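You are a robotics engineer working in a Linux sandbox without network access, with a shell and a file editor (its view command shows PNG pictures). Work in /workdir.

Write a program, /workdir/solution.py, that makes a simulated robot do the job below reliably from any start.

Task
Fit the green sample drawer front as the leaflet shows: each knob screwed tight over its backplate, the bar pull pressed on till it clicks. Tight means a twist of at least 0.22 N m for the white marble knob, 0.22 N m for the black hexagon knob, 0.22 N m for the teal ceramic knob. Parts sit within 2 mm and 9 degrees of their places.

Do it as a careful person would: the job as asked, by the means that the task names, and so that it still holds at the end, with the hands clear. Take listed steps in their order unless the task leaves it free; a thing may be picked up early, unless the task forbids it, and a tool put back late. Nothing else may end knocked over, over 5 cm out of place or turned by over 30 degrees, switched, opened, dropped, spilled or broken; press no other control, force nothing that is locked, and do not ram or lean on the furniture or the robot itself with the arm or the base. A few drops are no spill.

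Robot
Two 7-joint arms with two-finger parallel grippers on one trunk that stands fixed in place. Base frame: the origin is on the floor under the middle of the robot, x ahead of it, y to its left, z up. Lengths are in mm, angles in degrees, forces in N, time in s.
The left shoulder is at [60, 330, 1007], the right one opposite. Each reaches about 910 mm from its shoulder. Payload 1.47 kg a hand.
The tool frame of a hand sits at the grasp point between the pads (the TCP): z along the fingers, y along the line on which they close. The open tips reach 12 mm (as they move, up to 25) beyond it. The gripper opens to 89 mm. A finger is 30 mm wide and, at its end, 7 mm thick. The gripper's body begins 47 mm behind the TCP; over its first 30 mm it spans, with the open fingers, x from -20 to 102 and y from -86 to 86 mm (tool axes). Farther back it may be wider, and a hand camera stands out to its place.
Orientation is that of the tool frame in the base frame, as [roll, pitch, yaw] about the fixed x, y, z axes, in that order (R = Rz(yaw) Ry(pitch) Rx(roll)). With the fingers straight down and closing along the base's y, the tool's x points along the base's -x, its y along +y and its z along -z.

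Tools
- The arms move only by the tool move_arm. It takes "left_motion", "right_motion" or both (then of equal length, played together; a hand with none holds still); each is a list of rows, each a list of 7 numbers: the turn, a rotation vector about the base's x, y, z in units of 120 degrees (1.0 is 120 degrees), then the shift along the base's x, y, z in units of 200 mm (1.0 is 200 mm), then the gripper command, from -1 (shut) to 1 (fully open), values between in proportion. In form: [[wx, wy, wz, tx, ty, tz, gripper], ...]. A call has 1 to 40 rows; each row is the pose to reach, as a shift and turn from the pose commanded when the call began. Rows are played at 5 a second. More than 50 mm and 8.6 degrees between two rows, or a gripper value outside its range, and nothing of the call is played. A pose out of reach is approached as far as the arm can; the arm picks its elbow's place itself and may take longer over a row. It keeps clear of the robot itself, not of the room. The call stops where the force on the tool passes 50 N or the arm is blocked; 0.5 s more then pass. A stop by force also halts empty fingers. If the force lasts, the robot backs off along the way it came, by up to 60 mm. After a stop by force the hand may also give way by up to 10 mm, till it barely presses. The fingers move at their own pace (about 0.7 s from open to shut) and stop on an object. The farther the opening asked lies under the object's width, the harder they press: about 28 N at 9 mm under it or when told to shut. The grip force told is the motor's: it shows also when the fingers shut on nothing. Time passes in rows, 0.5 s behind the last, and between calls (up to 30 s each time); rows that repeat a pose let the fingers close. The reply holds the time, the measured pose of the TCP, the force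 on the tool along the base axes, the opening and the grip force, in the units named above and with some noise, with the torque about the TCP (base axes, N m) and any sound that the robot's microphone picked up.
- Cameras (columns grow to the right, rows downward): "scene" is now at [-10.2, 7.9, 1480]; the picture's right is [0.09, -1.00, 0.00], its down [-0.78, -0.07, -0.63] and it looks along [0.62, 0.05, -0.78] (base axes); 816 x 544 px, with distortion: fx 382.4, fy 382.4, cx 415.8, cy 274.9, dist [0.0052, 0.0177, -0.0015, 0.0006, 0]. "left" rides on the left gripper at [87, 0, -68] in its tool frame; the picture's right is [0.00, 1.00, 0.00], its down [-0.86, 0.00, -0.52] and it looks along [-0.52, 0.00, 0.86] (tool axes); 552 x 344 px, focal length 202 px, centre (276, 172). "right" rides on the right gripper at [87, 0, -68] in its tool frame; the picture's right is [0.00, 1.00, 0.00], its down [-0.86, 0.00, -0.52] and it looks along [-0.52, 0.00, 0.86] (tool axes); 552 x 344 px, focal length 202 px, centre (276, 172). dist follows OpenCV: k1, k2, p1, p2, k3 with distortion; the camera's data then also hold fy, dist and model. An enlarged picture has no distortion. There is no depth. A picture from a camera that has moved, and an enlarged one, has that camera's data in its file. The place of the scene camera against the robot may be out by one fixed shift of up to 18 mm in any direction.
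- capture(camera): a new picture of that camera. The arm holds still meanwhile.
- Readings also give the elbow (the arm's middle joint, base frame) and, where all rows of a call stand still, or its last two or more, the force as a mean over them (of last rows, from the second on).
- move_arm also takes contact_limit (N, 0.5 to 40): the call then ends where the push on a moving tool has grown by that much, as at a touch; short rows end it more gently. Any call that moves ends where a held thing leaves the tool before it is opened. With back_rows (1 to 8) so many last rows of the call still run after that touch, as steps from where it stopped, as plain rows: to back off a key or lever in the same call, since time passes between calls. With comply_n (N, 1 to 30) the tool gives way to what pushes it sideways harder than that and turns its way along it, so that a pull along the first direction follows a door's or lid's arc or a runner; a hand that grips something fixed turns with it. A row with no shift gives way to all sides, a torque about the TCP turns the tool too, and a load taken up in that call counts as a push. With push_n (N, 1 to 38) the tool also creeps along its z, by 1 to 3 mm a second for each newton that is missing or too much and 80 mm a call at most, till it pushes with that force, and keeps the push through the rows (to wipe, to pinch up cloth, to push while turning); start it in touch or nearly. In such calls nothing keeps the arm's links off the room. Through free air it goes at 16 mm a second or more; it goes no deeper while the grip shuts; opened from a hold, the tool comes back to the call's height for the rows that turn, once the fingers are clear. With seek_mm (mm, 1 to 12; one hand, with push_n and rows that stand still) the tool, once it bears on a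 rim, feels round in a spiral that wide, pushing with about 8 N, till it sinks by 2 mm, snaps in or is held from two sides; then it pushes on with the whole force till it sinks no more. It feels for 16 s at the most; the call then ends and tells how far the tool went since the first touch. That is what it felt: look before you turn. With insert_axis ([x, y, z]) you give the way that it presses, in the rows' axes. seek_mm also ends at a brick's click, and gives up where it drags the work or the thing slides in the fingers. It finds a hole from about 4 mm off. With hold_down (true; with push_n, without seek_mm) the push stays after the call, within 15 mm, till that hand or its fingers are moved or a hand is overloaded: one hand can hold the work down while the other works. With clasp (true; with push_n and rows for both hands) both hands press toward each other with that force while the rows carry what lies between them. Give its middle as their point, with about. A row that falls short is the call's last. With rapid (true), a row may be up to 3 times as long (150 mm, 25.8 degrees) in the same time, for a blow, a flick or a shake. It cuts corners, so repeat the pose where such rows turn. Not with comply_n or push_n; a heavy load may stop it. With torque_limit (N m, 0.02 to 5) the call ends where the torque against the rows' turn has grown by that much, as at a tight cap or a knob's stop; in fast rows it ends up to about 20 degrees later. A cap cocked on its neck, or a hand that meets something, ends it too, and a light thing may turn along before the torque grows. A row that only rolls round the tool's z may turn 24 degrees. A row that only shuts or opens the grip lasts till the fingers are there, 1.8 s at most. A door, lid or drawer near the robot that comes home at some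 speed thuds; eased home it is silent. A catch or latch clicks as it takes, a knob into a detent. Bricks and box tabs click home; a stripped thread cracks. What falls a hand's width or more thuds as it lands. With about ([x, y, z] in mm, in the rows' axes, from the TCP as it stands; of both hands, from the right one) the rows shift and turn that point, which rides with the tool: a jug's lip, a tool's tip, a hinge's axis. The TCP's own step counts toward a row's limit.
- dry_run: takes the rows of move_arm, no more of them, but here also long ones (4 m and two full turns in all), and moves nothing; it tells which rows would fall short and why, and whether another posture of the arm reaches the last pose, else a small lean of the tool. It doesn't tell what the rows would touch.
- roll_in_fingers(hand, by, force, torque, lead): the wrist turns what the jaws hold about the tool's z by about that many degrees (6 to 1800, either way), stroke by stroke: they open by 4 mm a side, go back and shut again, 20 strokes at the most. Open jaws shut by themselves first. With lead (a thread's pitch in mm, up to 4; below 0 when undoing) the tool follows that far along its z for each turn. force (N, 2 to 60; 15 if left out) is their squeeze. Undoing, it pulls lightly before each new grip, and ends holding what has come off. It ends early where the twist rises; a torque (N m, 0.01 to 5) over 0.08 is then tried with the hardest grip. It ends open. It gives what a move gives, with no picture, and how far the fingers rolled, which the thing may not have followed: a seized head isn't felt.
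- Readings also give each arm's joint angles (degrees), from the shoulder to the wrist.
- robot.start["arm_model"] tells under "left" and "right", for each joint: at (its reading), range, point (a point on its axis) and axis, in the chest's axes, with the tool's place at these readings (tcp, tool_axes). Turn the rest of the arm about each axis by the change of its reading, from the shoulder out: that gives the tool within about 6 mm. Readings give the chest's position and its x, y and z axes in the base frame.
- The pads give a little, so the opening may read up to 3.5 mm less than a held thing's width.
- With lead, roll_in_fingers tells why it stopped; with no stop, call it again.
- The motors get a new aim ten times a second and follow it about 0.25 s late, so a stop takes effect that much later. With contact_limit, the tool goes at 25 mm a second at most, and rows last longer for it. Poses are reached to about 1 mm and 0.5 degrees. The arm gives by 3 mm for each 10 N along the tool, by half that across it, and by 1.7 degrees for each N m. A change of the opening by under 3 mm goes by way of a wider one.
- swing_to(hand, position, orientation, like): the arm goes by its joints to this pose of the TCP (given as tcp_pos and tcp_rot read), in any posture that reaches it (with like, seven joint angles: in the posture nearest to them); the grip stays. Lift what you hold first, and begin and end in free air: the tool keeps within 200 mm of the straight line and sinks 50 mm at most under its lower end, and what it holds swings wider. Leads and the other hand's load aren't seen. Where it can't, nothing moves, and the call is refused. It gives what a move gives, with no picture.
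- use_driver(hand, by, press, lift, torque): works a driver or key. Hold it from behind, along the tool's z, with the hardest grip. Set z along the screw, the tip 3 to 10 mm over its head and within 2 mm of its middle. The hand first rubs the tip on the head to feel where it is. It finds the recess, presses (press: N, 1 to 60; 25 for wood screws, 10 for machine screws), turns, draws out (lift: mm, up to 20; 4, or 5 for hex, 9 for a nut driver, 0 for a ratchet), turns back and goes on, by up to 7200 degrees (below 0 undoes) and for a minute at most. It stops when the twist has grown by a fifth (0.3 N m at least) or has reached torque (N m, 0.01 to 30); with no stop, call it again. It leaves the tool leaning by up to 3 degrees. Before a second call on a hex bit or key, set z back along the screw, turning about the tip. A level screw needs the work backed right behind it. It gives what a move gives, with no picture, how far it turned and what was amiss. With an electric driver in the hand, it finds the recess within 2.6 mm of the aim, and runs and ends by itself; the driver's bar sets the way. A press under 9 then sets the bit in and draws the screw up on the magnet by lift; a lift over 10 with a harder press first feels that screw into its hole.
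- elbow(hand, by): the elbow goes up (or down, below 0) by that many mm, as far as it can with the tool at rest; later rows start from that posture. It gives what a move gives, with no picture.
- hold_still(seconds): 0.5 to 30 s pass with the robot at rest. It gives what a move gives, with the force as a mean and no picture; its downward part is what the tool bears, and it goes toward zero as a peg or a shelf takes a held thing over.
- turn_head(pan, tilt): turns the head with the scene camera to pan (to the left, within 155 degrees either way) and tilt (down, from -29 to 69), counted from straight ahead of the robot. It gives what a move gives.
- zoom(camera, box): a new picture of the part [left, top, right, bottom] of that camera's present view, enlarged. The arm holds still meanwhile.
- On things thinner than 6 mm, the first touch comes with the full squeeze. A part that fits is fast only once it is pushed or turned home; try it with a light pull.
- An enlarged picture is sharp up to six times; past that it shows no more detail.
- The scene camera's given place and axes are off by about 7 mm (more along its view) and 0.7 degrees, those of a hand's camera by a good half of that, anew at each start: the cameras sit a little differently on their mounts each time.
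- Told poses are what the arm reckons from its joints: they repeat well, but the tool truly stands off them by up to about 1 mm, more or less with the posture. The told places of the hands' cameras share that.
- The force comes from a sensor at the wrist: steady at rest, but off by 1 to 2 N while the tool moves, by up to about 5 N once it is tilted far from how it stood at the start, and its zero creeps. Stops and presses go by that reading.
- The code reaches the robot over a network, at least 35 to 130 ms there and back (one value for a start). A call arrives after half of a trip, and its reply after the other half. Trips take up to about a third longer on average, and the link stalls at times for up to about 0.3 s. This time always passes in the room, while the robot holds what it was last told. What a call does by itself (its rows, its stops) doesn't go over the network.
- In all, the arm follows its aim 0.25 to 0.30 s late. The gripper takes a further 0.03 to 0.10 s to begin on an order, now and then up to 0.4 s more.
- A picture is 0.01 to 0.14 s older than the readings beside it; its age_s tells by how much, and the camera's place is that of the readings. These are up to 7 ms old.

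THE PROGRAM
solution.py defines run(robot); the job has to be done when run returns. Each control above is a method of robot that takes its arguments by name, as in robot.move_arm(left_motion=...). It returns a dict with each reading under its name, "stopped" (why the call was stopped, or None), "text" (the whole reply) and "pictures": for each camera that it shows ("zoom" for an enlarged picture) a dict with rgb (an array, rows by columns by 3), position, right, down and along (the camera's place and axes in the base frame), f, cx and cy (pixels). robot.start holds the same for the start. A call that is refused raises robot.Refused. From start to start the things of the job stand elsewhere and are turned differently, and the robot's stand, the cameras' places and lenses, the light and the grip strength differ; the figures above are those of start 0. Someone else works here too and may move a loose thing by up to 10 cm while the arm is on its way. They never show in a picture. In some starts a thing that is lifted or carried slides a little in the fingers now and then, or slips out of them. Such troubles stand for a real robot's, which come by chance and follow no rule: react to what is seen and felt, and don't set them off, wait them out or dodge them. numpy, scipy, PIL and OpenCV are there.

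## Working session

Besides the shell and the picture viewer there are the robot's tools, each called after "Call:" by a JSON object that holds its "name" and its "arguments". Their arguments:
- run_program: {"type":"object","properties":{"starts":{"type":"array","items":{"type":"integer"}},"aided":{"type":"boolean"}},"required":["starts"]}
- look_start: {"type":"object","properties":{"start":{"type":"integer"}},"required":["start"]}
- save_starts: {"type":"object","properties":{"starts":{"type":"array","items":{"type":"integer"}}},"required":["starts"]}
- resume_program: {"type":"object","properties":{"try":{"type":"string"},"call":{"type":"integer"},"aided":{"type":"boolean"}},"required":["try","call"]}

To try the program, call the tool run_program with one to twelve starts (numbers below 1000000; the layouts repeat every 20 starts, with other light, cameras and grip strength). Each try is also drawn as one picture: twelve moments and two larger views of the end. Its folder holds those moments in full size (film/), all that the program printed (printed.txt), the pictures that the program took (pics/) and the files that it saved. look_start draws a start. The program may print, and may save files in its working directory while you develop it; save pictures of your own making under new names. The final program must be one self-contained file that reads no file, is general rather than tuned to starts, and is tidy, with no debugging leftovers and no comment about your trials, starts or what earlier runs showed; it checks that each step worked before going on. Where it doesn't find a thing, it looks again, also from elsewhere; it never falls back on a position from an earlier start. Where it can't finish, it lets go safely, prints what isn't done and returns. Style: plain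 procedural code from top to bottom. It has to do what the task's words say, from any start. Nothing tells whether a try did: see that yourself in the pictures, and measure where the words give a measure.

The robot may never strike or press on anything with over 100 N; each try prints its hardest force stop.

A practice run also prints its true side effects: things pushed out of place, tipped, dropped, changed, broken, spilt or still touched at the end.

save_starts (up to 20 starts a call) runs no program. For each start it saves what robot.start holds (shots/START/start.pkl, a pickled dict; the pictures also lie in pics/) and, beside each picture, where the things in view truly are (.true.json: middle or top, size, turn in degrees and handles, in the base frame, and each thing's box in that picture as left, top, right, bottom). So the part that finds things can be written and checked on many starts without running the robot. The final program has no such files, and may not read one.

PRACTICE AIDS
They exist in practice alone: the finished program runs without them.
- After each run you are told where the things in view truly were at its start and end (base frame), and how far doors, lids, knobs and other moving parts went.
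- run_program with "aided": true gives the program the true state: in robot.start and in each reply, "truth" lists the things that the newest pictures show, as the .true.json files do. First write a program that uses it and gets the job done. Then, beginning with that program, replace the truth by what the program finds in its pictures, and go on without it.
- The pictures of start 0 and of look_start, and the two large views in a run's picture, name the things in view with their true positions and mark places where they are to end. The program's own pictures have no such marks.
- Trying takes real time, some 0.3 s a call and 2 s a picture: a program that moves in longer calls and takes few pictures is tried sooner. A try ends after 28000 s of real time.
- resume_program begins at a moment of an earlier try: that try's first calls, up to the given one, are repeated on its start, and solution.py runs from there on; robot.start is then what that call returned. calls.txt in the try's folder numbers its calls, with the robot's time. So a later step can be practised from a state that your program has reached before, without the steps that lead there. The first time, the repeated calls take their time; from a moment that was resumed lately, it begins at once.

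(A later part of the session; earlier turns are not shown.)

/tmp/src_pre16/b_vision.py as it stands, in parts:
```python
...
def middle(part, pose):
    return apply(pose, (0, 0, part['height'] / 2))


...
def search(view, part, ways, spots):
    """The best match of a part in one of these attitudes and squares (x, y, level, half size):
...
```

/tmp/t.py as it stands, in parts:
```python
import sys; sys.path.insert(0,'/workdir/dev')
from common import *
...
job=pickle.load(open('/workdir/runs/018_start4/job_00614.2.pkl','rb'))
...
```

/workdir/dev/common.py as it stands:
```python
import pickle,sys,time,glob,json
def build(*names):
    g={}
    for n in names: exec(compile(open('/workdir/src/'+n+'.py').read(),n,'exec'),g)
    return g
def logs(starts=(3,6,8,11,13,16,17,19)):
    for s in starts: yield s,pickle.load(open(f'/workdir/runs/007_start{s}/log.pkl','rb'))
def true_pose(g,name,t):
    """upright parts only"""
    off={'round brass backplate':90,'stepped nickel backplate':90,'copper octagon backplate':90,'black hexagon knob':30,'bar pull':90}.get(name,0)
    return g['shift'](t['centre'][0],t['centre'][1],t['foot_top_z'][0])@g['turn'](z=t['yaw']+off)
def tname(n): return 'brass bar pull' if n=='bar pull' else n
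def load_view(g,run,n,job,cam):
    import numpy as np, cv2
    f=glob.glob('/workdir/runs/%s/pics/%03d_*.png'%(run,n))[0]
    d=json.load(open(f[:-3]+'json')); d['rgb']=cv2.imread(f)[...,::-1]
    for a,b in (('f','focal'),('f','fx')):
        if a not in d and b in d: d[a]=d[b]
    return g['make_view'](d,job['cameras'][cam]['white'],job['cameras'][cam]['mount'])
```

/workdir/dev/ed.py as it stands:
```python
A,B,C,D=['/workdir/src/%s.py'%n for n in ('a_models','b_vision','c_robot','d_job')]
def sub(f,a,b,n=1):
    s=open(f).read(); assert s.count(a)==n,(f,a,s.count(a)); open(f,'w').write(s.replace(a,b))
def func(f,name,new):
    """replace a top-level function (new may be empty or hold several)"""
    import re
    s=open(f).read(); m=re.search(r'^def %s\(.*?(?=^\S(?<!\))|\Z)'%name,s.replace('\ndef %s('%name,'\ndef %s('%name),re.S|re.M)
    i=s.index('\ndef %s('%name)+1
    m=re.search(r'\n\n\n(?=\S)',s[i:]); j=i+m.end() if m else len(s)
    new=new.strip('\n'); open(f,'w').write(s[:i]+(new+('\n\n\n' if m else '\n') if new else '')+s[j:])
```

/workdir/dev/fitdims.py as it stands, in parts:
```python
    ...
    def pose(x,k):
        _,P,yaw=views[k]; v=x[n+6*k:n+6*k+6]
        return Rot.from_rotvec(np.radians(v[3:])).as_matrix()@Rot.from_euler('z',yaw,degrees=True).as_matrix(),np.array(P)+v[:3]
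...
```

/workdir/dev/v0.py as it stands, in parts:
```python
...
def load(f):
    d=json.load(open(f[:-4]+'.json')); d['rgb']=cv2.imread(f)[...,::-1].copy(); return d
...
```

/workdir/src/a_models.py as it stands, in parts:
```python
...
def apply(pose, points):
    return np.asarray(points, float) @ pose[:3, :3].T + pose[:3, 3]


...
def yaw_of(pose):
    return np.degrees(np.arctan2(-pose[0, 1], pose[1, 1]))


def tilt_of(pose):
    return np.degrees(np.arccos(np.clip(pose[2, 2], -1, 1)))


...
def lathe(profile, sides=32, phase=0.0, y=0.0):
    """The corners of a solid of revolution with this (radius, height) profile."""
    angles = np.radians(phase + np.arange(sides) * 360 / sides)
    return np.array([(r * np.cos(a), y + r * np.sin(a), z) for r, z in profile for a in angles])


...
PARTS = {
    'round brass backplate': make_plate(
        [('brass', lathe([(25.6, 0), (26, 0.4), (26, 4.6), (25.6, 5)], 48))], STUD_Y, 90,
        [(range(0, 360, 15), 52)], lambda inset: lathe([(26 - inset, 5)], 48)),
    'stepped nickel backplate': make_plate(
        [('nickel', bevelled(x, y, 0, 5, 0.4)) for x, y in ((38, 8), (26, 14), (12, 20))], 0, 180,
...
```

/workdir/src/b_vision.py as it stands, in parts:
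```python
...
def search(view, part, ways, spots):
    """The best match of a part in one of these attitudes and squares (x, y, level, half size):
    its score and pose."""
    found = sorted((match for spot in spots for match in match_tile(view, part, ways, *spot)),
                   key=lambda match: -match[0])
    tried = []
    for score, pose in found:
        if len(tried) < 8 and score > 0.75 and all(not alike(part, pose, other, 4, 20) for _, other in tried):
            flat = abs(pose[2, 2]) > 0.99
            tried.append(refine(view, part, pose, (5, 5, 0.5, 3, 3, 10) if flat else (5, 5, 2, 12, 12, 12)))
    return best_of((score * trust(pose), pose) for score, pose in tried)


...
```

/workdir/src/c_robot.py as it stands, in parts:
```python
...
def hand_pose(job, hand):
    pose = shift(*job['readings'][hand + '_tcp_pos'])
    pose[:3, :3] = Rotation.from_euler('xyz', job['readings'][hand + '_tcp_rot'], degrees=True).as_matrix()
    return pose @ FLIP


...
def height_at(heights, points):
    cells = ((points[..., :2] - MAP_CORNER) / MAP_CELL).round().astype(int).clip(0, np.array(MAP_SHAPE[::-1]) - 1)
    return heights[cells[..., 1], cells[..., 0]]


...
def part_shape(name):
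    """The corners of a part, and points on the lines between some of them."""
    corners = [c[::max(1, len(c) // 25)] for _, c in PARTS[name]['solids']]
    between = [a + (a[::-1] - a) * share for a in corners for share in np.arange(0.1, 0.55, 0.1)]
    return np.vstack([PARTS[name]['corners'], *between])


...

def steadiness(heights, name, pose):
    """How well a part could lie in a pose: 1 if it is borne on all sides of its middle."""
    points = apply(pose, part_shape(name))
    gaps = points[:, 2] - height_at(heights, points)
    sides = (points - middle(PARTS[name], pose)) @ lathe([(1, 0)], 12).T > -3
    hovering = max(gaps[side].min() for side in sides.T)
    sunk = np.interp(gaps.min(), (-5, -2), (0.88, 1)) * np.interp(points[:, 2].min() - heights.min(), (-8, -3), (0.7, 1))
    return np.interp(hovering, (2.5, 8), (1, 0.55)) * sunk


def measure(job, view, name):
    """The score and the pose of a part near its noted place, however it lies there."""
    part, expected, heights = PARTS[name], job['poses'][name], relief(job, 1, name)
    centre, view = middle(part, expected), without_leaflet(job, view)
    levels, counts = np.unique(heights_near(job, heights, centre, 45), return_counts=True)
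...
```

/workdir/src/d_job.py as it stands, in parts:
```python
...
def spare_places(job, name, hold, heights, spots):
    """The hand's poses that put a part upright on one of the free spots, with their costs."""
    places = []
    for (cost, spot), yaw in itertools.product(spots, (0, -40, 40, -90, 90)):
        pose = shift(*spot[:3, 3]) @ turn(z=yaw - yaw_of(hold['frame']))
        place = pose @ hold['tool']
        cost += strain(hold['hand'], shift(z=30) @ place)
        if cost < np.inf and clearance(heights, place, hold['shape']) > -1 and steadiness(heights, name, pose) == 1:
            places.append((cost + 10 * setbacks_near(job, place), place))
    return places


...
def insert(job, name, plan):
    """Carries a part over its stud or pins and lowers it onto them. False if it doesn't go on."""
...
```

```bash
cd /workdir; awk '/^\[ 540  0.2/,/take False/' runs/020_start19/detail.txt | cut -c1-230; awk '/^\[ 573  0.1/,/take False/' runs/020_start19/detail.txt | cut -c1-230;  awk '/^\[ 660/,/^=== flip bar/' runs/020_start19/detail.txt | cut -c1-290; grep -c . runs/020_start19/detail.txt;  grep SHORT runs/020_start19/detail.txt | cut -c1-130
```

```text
[ 540  0.2] make_plan left goal=hand lean -175 w 40 cost 18.0 place [490.    0.  844.5] yaw -90 tilt 85
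      . 544.0 move l E[ 134  290 1293] J[ 17   6  18 135  -3  39   7] {'left_motion': 3} pos [418.1, 78.5, 830.4] rot [-180.0, -0.4, -30.1] F [-0.1, 0.0, -0.5] open 54.1  
      . 546.1 move l E[ 142  288 1290] J[ 16   8  20 136 -12  37 -25] {'left_motion': 7} pos [415.6, 89.6, 812.4] rot [-176.4, 3.0, -69.9] F [0.1, 0.0, -0.4] open 54.1  
      . 547.1 move l E[ 164  282 1282] J[ 17  13  18 137 -16  31 -22] {'left_motion': 1} pos [414.2, 89.2, 779.3] rot [-176.3, 2.3, -70.1] F [0.3, 0.1, 0.0] open 54.1  
      . 548.7 move l E[ 173  279 1278] J[ 17  15  17 137 -18  30 -21] {'left_motion': 4, 'contact_limit': 5} pos [415.8, 89.6, 768.5] rot [-176.4, 2.6, -70.1] F [0.1, -0.1, 0.2] open 54.1 stopped in row 4 (left hand): the force on
[ 549  0.0] close_on False left w 40 open 54.1 miss [0.8 0.1 2.6]
      . 550.3 move l E[ 133  291 1293] J[ 16   6  20 136 -11  38 -26] {'left_motion': 4} pos [415.2, 88.9, 823.5] rot [-176.3, 2.5, -70.1] F [0.0, -0.4, -0.5] open 54.1  
[ 550  0.1] take False
[ 573  0.1] make_plan right goal=hand lean -175 w 40 cost 12.6 place [490.    0.  869.5] yaw 90 tilt 85
      . 577.1 move r E[ 200 -221 1246] J[ 30  28  30 108 -18  48   8] {'right_motion': 3} pos [363.9, 127.2, 829.3] rot [-179.9, -0.3, 60.0] F [-0.1, 0.2, -0.1] open 54.1  
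      . 579.6 move r E[ 240 -224 1219] J[ 21  36  39 102 -22  56 -43] {'right_motion': 9} pos [366.5, 126.9, 813.0] rot [-173.6, -0.5, 112.7] F [-0.2, 0.3, 0.1] open 54.1  
      . 580.5 move r E[ 248 -217 1208] J[ 23  39  38 102 -24  53 -42] {'right_motion': 1} pos [367.4, 127.8, 785.6] rot [-173.6, -0.5, 112.5] F [-0.7, 0.7, 0.2] open 54.1  
      . 582.1 move r E[ 253 -212 1200] J[ 24  41  36 102 -25  51 -41] {'right_motion': 5, 'contact_limit': 5} pos [367.1, 127.8, 767.4] rot [-173.6, -0.4, 112.0] F [0.2, 0.3, 0.1] open 54.1  
      . 588.1 move r E[ 252 -213 1201] J[ 24  41  36 102 -25  51 -41] {'right_motion': 3} pos [367.3, 128.3, 769.0] rot [-173.9, -0.5, 112.0] F [-0.5, 0.7, 3.1] open 0.0  
      . 590.0 move r E[ 252 -212 1201] J[ 24  41  36 102 -25  51 -41] {'right_motion': 3} pos [367.4, 127.9, 768.1] rot [-173.9, -0.5, 111.9] F [-0.2, 0.4, -0.2] open 54.4  
[ 590  0.0] close_on False right w 40 open 54.4 miss [0.3 0.4 0.8]
      . 591.4 move r E[ 236 -225 1223] J[ 21  35  39 102 -21  57 -43] {'right_motion': 4} pos [366.9, 127.6, 822.4] rot [-173.9, -0.5, 111.9] F [-0.2, 0.1, -0.3] open 54.4  
[ 591  0.1] take False
[ 660  0.0] look_in_hand None 0.79 [ -2.3   0.  -20.5] err [ 0.4 -0.5 -1.9] tilt 94.7/97 yaw 0.2
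      . 661.8 move r E[ -44 -268 1279] J[-28 -34   6 122   3  92 -24] {'right_motion': 3} pos [339.9, -430.0, 1120.1] rot [-180.0, 0.0, 0.3] F [0.1, -0.1, 0.0] open 88.8  
      . 665.0 move r E[ 120 -327 1299] J[-22   2  29 135  -1  43   8] {'right_motion': 9} pos [488.3, -280.7, 857.9] rot [-179.9, -0.8, -0.2] F [0.4, 0.3, 0.0] open 88.8  
      . 666.7 move r E[ 121 -327 1298] J[-22   2  29 135  -1  43   8] {'right_motion': 1} pos [488.3, -278.7, 857.1] rot [-179.9, -0.8, -0.2] F [-0.3, 0.3, 0.3] open 88.8  
      . 667.6 move r E[ 105 -321 1301] J[-22  -1  29 134   1  47   6] {'right_motion': 1} pos [487.9, -278.5, 881.5] rot [-179.9, -0.9, -0.2] F [-0.4, 0.0, 0.1] open 88.8  
      . 672.6 move r E[ 187 -290 1273] J[  1  18  45 130 -76  83 -70] {'right_motion': 22} pos [487.5, -196.1, 880.2] rot [-131.0, 46.2, -175.7] F [0.6, -0.7, -1.3] open 88.8  
      . 679.3 move r E[202 -85 917] J[  70  105  -71  132 -154  154    1] {'right_motion': 21} pos [489.1, -117.0, 880.6] rot [-85.5, 0.7, -0.6] F [0.8, -0.4, 3.2] open 88.8  
      . 680.3 move r E[199 -87 906] J[  70  106  -68  130 -153  154   -2] {'right_motion': 2} pos [487.0, -117.1, 857.6] rot [-85.0, 0.1, -1.0] F [0.6, -0.5, 2.7] open 88.8  
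      . 685.2 move r E[146 -60 917] J[  82  104  -69  130 -156  141   -4] {'right_motion': 21, 'contact_limit': 5} pos [489.5, -36.7, 864.6] rot [-85.5, 0.0, -0.9] F [1.0, -0.4, 3.0] open 88.8  
      . 686.6 move r E[146 -60 917] J[  82  104  -69  130 -156  141   -4] {'right_motion': 3} pos [489.5, -37.2, 865.2] rot [-85.5, -0.1, -0.9] F [0.7, -0.9, 4.3] open 76.0  
[ 687  0.0] close_on True right w 76 open 76.0 miss [ 0.4 -0.1  1.3]
      . 688.0 move l E[ 250  307 1235] J[   4   30    9  125   97   76 -155] {'left_motion': 3} pos [489.5, 0.1, 869.3] rot [178.9, -84.9, -88.9] F [-0.5, 0.1, -0.5] open 54.1  
      . 690.5 move l E[ 241  334 1243] J[  -2   27    4  128   88   83 -154] {'left_motion': 9} pos [489.2, 80.1, 876.2] rot [178.8, -84.8, -88.8] F [-0.3, -0.2, -0.6] open 54.1  
      . 694.2 move l E[ 113  324 1300] J[  8   0  -1 133   0  47 -84] {'left_motion': 15} pos [489.8, 279.4, 876.2] rot [-179.8, -0.2, -90.0] F [-0.1, 0.2, -0.5] open 54.1  
      . 695.0 move l E[ 112  324 1300] J[  8   0  -1 133   0  47 -84] {'left_motion': 1} pos [488.9, 280.4, 876.3] rot [-179.9, -0.2, -89.9] F [-0.3, 0.4, -0.5] open 54.4  
      . 695.9 move l E[ 106  325 1301] J[  8  -1  -1 132   0  49 -83] {'left_motion': 1} pos [489.6, 280.5, 889.6] rot [-180.0, 0.1, -89.9] F [0.4, 0.3, -0.4] open 54.4  
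      . 699.5 move l E[ -58  304 1279] J[-14 -34  -4 122  -2  92 -18] {'left_motion': 15} pos [339.1, 430.0, 1120.2] rot [179.7, -0.3, 0.0] F [-0.7, 0.4, -0.7] open 54.1  
      . 700.4 move l E[ -55  304 1280] J[-14 -34  -3 122  -2  92 -17] {'left_motion': 1} pos [340.4, 429.7, 1119.9] rot [-179.8, 0.3, -0.1] F [-0.3, 0.1, -0.6] open 54.4  
      . 701.2 move r E[148 -59 921] J[  82  103  -69  131 -157  142   -4] {'right_motion': 1} pos [489.7, -37.2, 866.2] rot [-85.5, -0.1, -0.9] F [0.7, -0.3, 3.1] open 76.0  
      . 706.1 move r E[ 61 -72 859] J[ 101  118  -77  159 -176  120  -42] {'right_motion': 21} pos [489.4, -153.8, 866.2] rot [-128.6, -46.8, -2.6] F [1.3, -1.1, 1.4] open 76.0   SHORT [101.3, 118.0, -77.3, 158.9, -175.5, 119.6, -42.3]
      . 706.9 move r E[ 59 -71 860] J[ 102  118  -77  159 -175  120  -43] {'right_motion': 21} pos [488.1, -156.2, 865.2] rot [-128.6, -47.3, -2.7] F [1.4, -1.0, 2.0] open 76.0   SHORT [101.5, 117.8, -76.6, 159.2, -175.0, 119.5, -42.9]
      . 707.8 move r E[ 57 -71 860] J[ 102  118  -76  159 -175  119  -43] {'right_motion': 13} pos [488.3, -156.9, 864.0] rot [-128.6, -47.3, -3.2] F [1.3, -0.7, 1.7] open 76.0   SHORT [102.0, 117.6, -76.1, 159.4, -175.0, 118.8, -42.9]
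[ 708  0.1] travel FAILED right at [ 488.3 -156.9  864. ] for [ 489.5 -280.   864.3] open 76.0
      . 708.7 move r E[ 55 -71 860] J[ 102  118  -76  160 -175  118  -43] {'right_motion': 15} pos [487.2, -155.8, 862.9] rot [-128.6, -47.3, -3.1] F [1.5, -1.0, 1.7] open 76.0   SHORT [102.5, 117.5, -75.8, 159.5, -175.0, 118.5, -43.0]
      . 709.5 move r E[ 48 -71 860] J[ 104  118  -76  160 -176  117  -43] {'right_motion': 16} pos [486.9, -152.8, 861.0] rot [-129.3, -47.3, -3.0] F [1.3, -1.2, 1.8] open 76.0   SHORT [104.0, 117.5, -75.5, 159.6, -175.5, 116.9, -42.9]
[ 710  0.0] travel FAILED right at [ 486.9 -152.8  861. ] for [471.1  99.9 768.7] open 76.0
      . 714.5 move r E[ 33 -70 865] J[ 106  115  -65  156 -170  111  -50] {'right_motion': 21, 'contact_limit': 3} pos [486.9, -152.7, 800.9] rot [-129.3, -47.2, -3.0] F [1.1, -1.1, 1.6] open 76.0 stopped in row 21 (right hand): the force on the tool changed by as much as was asked; the co
      . 716.0 move r E[ 33 -70 865] J[ 106  115  -65  156 -170  111  -50] {'right_motion': 3} pos [486.8, -152.7, 801.1] rot [-129.4, -47.3, -3.0] F [0.8, -0.9, 3.1] open 88.8  
      . 717.4 move r E[ 45 -73 858] J[ 105  118  -74  160 -175  116  -43] {'right_motion': 4} pos [486.5, -152.7, 856.0] rot [-129.4, -47.2, -3.0] F [1.3, -1.1, 2.5] open 88.8  
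[ 717  0.0] set_down right
[ 717  0.1] put_down False [ 495.3 -139.8  793.2]
[ 717  0.5] hand_over False
=== flip bar pull
399
      . 706.1 move r E[ 61 -72 859] J[ 101  118  -77  159 -176  120  -42] {'right_motion': 21} pos [489.4, -153.8, 866.2] rot [-12
      . 706.9 move r E[ 59 -71 860] J[ 102  118  -77  159 -175  120  -43] {'right_motion': 21} pos [488.1, -156.2, 865.2] rot [-12
      . 707.8 move r E[ 57 -71 860] J[ 102  118  -76  159 -175  119  -43] {'right_motion': 13} pos [488.3, -156.9, 864.0] rot [-12
      . 708.7 move r E[ 55 -71 860] J[ 102  118  -76  160 -175  118  -43] {'right_motion': 15} pos [487.2, -155.8, 862.9] rot [-12
      . 709.5 move r E[ 48 -71 860] J[ 104  118  -76  160 -176  117  -43] {'right_motion': 16} pos [486.9, -152.8, 861.0] rot [-12
      . 718.4 move r E[ 50 -73 857] J[ 104  118  -76  160 -175  118  -41] {'right_motion': 1} pos [485.8, -153.6, 868.6] rot [-128
      . 719.2 move r E[ 50 -73 857] J[ 104  118  -76  160 -175  118  -42] {'right_motion': 13} pos [485.7, -153.7, 867.4] rot [-12
      . 720.0 move r E[ 51 -73 857] J[ 104  118  -76  160 -175  118  -42] {'right_motion': 13} pos [485.7, -155.1, 865.9] rot [-12
      . 726.1 move r E[ 53 -73 857] J[ 103  118  -77  161 -174  119  -41] {'right_motion': 2} pos [484.7, -156.3, 875.6] rot [-127
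      . 727.0 move r E[ 52 -71 861] J[ 103  118  -77  161 -175  119  -42] {'right_motion': 14} pos [483.1, -158.3, 877.4] rot [-12
      . 727.8 move r E[ 54 -71 860] J[ 103  118  -77  162 -175  119  -42] {'right_motion': 14} pos [480.8, -161.5, 877.7] rot [-12
```

```bash
cd /workdir; cat > dev/t16.py <<'EOF'
import sys; sys.path.insert(0,'/workdir/dev')
from common import *
g=build('a_models','b_vision','c_robot','d_job'); globals().update(g)
np.set_printoptions(precision=1,suppress=True,linewidth=200)
n='stepped nickel backplate'
def find(run,t0,cam):
    """the first hand zoom after the job file"""
import re
for run,jobf,truth in (('020_start19','job_00519',(419.8,80.1)),('020_start19','job_00556',(362.4,125.9)),('020_start19','job_00597',(340,119)),('020_start19','job_00624',(339.9,119.1)),('018_start4','job_00356',(548.1,322.3))):
    fs=sorted(glob.glob('/workdir/runs/%s/job_*.pkl'%run)); t=float(jobf[4:])
    f=min(fs,key=lambda f:abs(float(f[-11:-4])-t)); job=pickle.load(open(f,'rb'))
    lines=open('/workdir/runs/%s/detail.txt'%run).read().split('\n')
    k=next(i for i,l in enumerate(lines) if 'look_at' in l and float(l[1:5])>t)
    l=[x for x in lines[:k] if x.startswith('      .')][-1]
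    cam='left' if ' l E' in l else 'right'
    pos=eval(re.search(r'pos (\[.*?\])',l).group(1)); rot=eval(re.search(r'rot (\[.*?\])',l).group(1))
    P=hand_pose(dict(readings={cam+'_tcp_pos':pos,cam+'_tcp_rot':rot}),cam); eye=(P@job['cameras'][cam]['pose'])[:3,3]
    js=min(glob.glob('/workdir/runs/%s/pics/*_zoom.json'%run),key=lambda j:np.linalg.norm(json.load(open(j))['position']-eye))
    num=int(js.split('/')[-1].split('_')[0]); v=load_view(g,run,num,job,cam)
    s,p=measure(job,v,n); print(run,num,cam,'%.2f'%s,middle(PARTS[n],p)-(*truth,742.5),'%.1f'%tilt_of(p))
EOF
python3 dev/t16.py; cat > /tmp/e.py <<'EOF'
import sys; sys.path.insert(0,'/workdir/dev')
from ed import *
sub(A,"    return np.degrees(np.arctan2(-pose[0, 1], pose[1, 1]))","    return np.degrees(np.arctan2(pose[1, 0] - pose[0, 1], pose[0, 0] + pose[1, 1]))")
sub(B,"(5, 5, 0.5, 3, 3, 10) if flat","(5, 5, 0.5, 0.7, 0.7, 10) if flat")
func(C,'steadiness','''
def steadiness(heights, name, pose):
    """How well a part could lie in a pose: 1 if it is borne on all sides of its middle, sinks into
    nothing and, on level ground, has one of the tilts at which it rests."""
    part, points = PARTS[name], apply(pose, part_shape(name))
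    ground = height_at(heights, points)
    gaps = points[:, 2] - ground
    sides = (points - middle(part, pose)) @ lathe([(1, 0)], 12).T > -3
    faults = [(max(gaps[side].min() for side in sides.T), (2.5, 8), 0.55),
              (-gaps.min(), (2, 5), 0.88),
              (heights.min() - points[:, 2].min(), (3, 8), 0.7),
              (abs(tilt_of(pose) - np.array(part['rests'])).min() * (np.ptp(ground) < 1), (2, 7), 0.8)]
    return np.prod([np.interp(fault, span, (1, least)) for fault, span, least in faults])
''')
EOF
python3 /tmp/e.py; python3 dev/t16.py;  python3 /tmp/t.py 392 400 | tail -1; grep -h "look_at" runs/01[25]_*/printed.txt | grep -o "look_at [a-z]* .*tilt [0-9.]*/[0-9]*" | awk '{split($NF,a,"/"); if (a[2]>10) print $2,$NF}' | sort | tr '\n' ';'
```

```text
020_start19 349 left 0.53 [ 0.3 -0.4 -0.6] 175.7
020_start19 368 right 0.54 [2.4 0.8 2.7] 171.6
020_start19 390 left 0.48 [ 0.2 -0.2  0.9] 174.3
020_start19 403 left 0.54 [ 1.3  0.7 -0.6] 178.2
018_start4 235 left 0.53 [-2.   1.7 -0.9] 175.7
020_start19 349 left 0.51 [-0.5 -0.1 -2.7] 177.9
020_start19 368 right 0.43 [2.4 0.8 2.7] 171.6
020_start19 390 left 0.43 [-0.9  0.   0. ] 179.7
020_start19 403 left 0.50 [ 1.   1.1 -0.4] 179.6
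018_start4 235 left 0.52 [-1.8  1.7 -0.8] 179.3
0.6710670670885024 [483.3 -99.3 738.8] 0.46263992608589555
bar 2.1/166;bar 2.6/92;bar 91.3/93;bar 92.1/93;bar 93.8/92;bar 93.8/92;bar 94.0/92;bar 94.4/93;bar 94.5/93;steppe 0.7/90;steppe 118.6/180;steppe 127.0/90;steppe 163.1/180;steppe 171.9/180;steppe 172.3/180;steppe 172.6/180;steppe 174.2/180;steppe 175.3/180;steppe 175.5/180;steppe 175.6/180;steppe 175.7/180;steppe 176.2/180;steppe 177.3/180;steppe 178.7/169;steppe 179.5/180;steppe 179.5/90;steppe 68.8/90;teal 67.7/67;white 0.0/180;white 179.0/180;white 179.8/180;white 179.9/180;white 2.0/180;white 92.7/93;white 92.7/93;white 92.8/93;
```

```bash
cd /workdir; ls; wc -l src/*.py; cat dev/mk.sh; cat src/a_models.py
```

```text
dev
pics
runs
shots
solution.py
src
start0
  167 src/a_models.py
  390 src/b_vision.py
  499 src/c_robot.py
  502 src/d_job.py
 1558 total
#!/bin/bash
# mk.sh [extra dev files]: assembles solution.py
cd /workdir; cat src/a_models.py src/b_vision.py src/c_robot.py src/d_job.py "$@" > solution.py; python3 -c "import ast;ast.parse(open('solution.py').read())"; wc -l solution.py
"""Fits the green sample drawer front: three backplates, three knobs and the bar pull.

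Lengths are in mm and angles in degrees. A pose is a 4 x 4 matrix. The drawer front's own frame
lies in the middle of its face, x away from the robot; a part's lies in the middle of its foot.
"""
import functools
import itertools

import cv2
import numpy as np
from scipy import ndimage
from scipy.optimize import least_squares
from scipy.spatial import ConvexHull, cKDTree
from scipy.spatial.transform import Rotation


# ---------------------------------------------------------------- geometry

def shift(x=0.0, y=0.0, z=0.0):
    pose = np.eye(4)
    pose[:3, 3] = x, y, z
    return pose


def turn(x=0.0, y=0.0, z=0.0):
    """The pose turned by this rotation vector."""
    pose = np.eye(4)
    pose[:3, :3] = cv2.Rodrigues(np.radians([x, y, z]))[0]
    return pose


def apply(pose, points):
    return np.asarray(points, float) @ pose[:3, :3].T + pose[:3, 3]


def inverse(pose):
    return np.linalg.inv(pose)


def wrap(angle, period=360.0):
    return (angle + period / 2) % period - period / 2


def yaw_of(pose):
    return np.degrees(np.arctan2(pose[1, 0] - pose[0, 1], pose[0, 0] + pose[1, 1]))


def tilt_of(pose):
    return np.degrees(np.arccos(np.clip(pose[2, 2], -1, 1)))


def cheapest(entries):
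    """The pair of a cost and a choice with the least cost."""
    return min(entries, key=lambda entry: entry[0], default=(np.inf, None))


def lathe(profile, sides=32, phase=0.0, y=0.0):
    """The corners of a solid of revolution with this (radius, height) profile."""
    angles = np.radians(phase + np.arange(sides) * 360 / sides)
    return np.array([(r * np.cos(a), y + r * np.sin(a), z) for r, z in profile for a in angles])


def block(xs, ys, zs):
    return np.array(list(itertools.product(xs, ys, zs)), float)


def bevelled(x, y, low, high, bevel):
    return np.vstack([block((dx - x, x - dx), (dy - y, y - dy), (low + dz, high - dz))
                      for dx, dy, dz in bevel * (1 - np.eye(3))])


def stepped_line(inset):
    """The line that follows the edge of the nickel plate."""
    corner = np.array([(38, 8), (26, 8), (26, 14), (12, 14), (12, 20)]) - inset
    half = np.vstack([corner, corner[::-1] * (-1, 1)])
    return np.c_[np.vstack([half, -half]), np.full(20, 5.0)]


# ---------------------------------------------------------------- the things of the job

FRONT = np.array([85.0, 180.0])         # half sizes of the drawer front
BORDER = np.array([77.6, 172.6])        # half sizes of the gold line on it
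FRONT_HEIGHT = 24.0                     # of its face over the table
TALLEST_PART = 33.0
STUD_X, STUD_Y, STUD_HEIGHT = 33.4, 115.0, 16.0
PIN_X, PIN_Y, PIN_HEIGHT = -47.6, 48.0, 11.0
OCTAGON = 1 / np.cos(np.pi / 8)
THREAD_LEAD, THREAD_LENGTH = 1.0, 6.0
THREAD_EXTRA_TURN = 26.0                # a knob is tight this far past whole turns
TIGHTENING_TORQUE = 0.32                # N m; the job asks for 0.22 at least
RACK = np.array([50.0, 100.0])          # half sizes of the rack on which the backplates lie
LEAFLET_HALF_WIDTH, LEAFLET_HEIGHT, LEAFLET_DEPTH, LEAFLET_LEAN = 210.0, 265.0, 193.0, 27.0
LEAFLET_PICTURES = np.array([(23.0, -101.0, 45.3), (25.0, 101.0, 49.3)])    # the dark ones, from its foot

# The top faces of the drawer front with its studs, pins and jig, and those of the rack.
FRONT_TOPS = [block(*np.c_[-FRONT, FRONT], (0,)), block((-100, 100), (-195, 195), (-22,))]
FRONT_TOPS += [block((x, 100), (y, 195), (-10,)) * (*corner, 1)
               for x, y in ((51, 180), (85, 138)) for corner in itertools.product((-1, 1), repeat=2)]
FRONT_TOPS += [lathe([(5, STUD_HEIGHT)], 8) + (STUD_X, y, 0) for y in (-STUD_Y, 0, STUD_Y)]
FRONT_TOPS += [lathe([(3, PIN_HEIGHT)], 8) + (PIN_X, y, 0) for y in (-PIN_Y, PIN_Y)]
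RACK_TOPS = [block(*np.c_[-RACK, RACK], (5,))] + [block((-22, 22), (y - 10, y + 10), (15,)) for y in (-72, 0, 72)]


def make_grips(point, directions, width, depth, *uses):
    """Ways to hold a part. Each has a frame at the point between the pads, whose y is the line of
    closing, and tells how far the tips reach past that point and what it is good for besides
    moving the part: to 'fit' it, or to 'pass' it to the other hand."""
    return [dict(frame=shift(*point) @ turn(z=direction - 90), width=width, depth=depth, uses=uses)
            for direction in directions]


def make_part(kind, solids, seat, period, grips, rests, leans, lines=()):
    """solids: (material, corners of a convex piece); seat: its place on the drawer front;
    period: of its symmetry (0 if round); rests: the tilts at which it can lie; leans: further
    tilts where it lies against something; lines: its inlay."""
    corners = np.vstack([c for _, c in solids])
    return dict(kind=kind, solids=solids, seat=shift(*seat), period=period, grips=grips, rests=rests,
                leans=leans, lines=lines, corners=corners, height=corners[:, 2].max(),
                radius=np.hypot(corners[:, 0], corners[:, 1]).max(),
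                faces=[np.unique(ConvexHull(c).equations.round(5), axis=0) for _, c in solids])


def make_plate(solids, y, period, holds, inlay):
    grips = [grip for directions, width in holds
             for grip in make_grips((0, 0, 2.5), directions, width, 1.8, 'fit', 'pass')]
    hole = lathe([(7.5, 5)], 4, 45)
    return make_part('plate', solids, (STUD_X, y, 0), period, grips, (0, 180), (20, 42, 66),
                     [hole, inlay(2.4), inlay(3.4)])


def make_knob(material, head, y, period, width):
    grips = make_grips((0, 0, 22), range(0, 360, period or 15), width, 9, 'fit')
    grips += make_grips((0, 0, 5), range(0, 360, 15), 22, 5, 'pass')
    if period:
        grips += make_grips((0, 0, 22), range(period // 2, 360, period), 36, 9)
    solids = [(material, head), ('brass', lathe([(11, 0), (11, 14)]))]
    return make_part('knob', solids, (STUD_X, y, 5), period, grips, (0, 70, 90, 180), (30,))


def make_bar():
    solids = [('brass', bevelled(7, 65, 22, 33, 0.85))]
    grips = make_grips((0, 0, 27.5), (0, 180), 14, 6.5, 'fit')
    for y in (-PIN_Y, PIN_Y):
        solids += [('brass', lathe(leg, 16, 0, y)) for leg in ([(8, 0), (8, 12), (5.5, 16)], [(5.5, 16), (5.5, 22)])]
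        grips += make_grips((0, y, 7), (90, 270), 16, 5, 'pass')
    return make_part('bar', solids, (PIN_X, 0, 0), 180, grips, (0, 93, 180), (15, 35))


# In the order of the leaflet's steps.
PARTS = {
    'round brass backplate': make_plate(
        [('brass', lathe([(25.6, 0), (26, 0.4), (26, 4.6), (25.6, 5)], 48))], STUD_Y, 90,
        [(range(0, 360, 15), 52)], lambda inset: lathe([(26 - inset, 5)], 48)),
    'stepped nickel backplate': make_plate(
        [('nickel', bevelled(x, y, 0, 5, 0.4)) for x, y in ((38, 8), (26, 14), (12, 20))], 0, 180,
        [((90, 270), 40), ((0, 180), 76)], stepped_line),
    'copper octagon backplate': make_plate(
        [('copper', lathe([(25 * OCTAGON, 0.2), (25 * OCTAGON, 4.8)], 8, 22.5))], -STUD_Y, 90,
        [(range(0, 360, 45), 50)], lambda inset: lathe([((25 - inset) * OCTAGON, 5)], 8, 22.5)),
    'white marble knob': make_knob(
        'white', lathe([(15.6, 14), (17, 15.4), (17, 29.5), (16.5, 30.5), (15.5, 31)]), STUD_Y, 0, 34),
    'black hexagon knob': make_knob(
        'black', lathe([(17, 14), (18.5, 15.1), (18.5, 29.1), (14.2, 32)], 6), 0, 60, 32),
    'teal ceramic knob': make_knob(
        'teal', lathe([(12, 14), (15.8, 14.8), (17.25, 16.4), (17.25, 26.4), (16.1, 28), (9, 33)]), -STUD_Y, 0, 34.5),
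    'bar pull': make_bar(),
}
```

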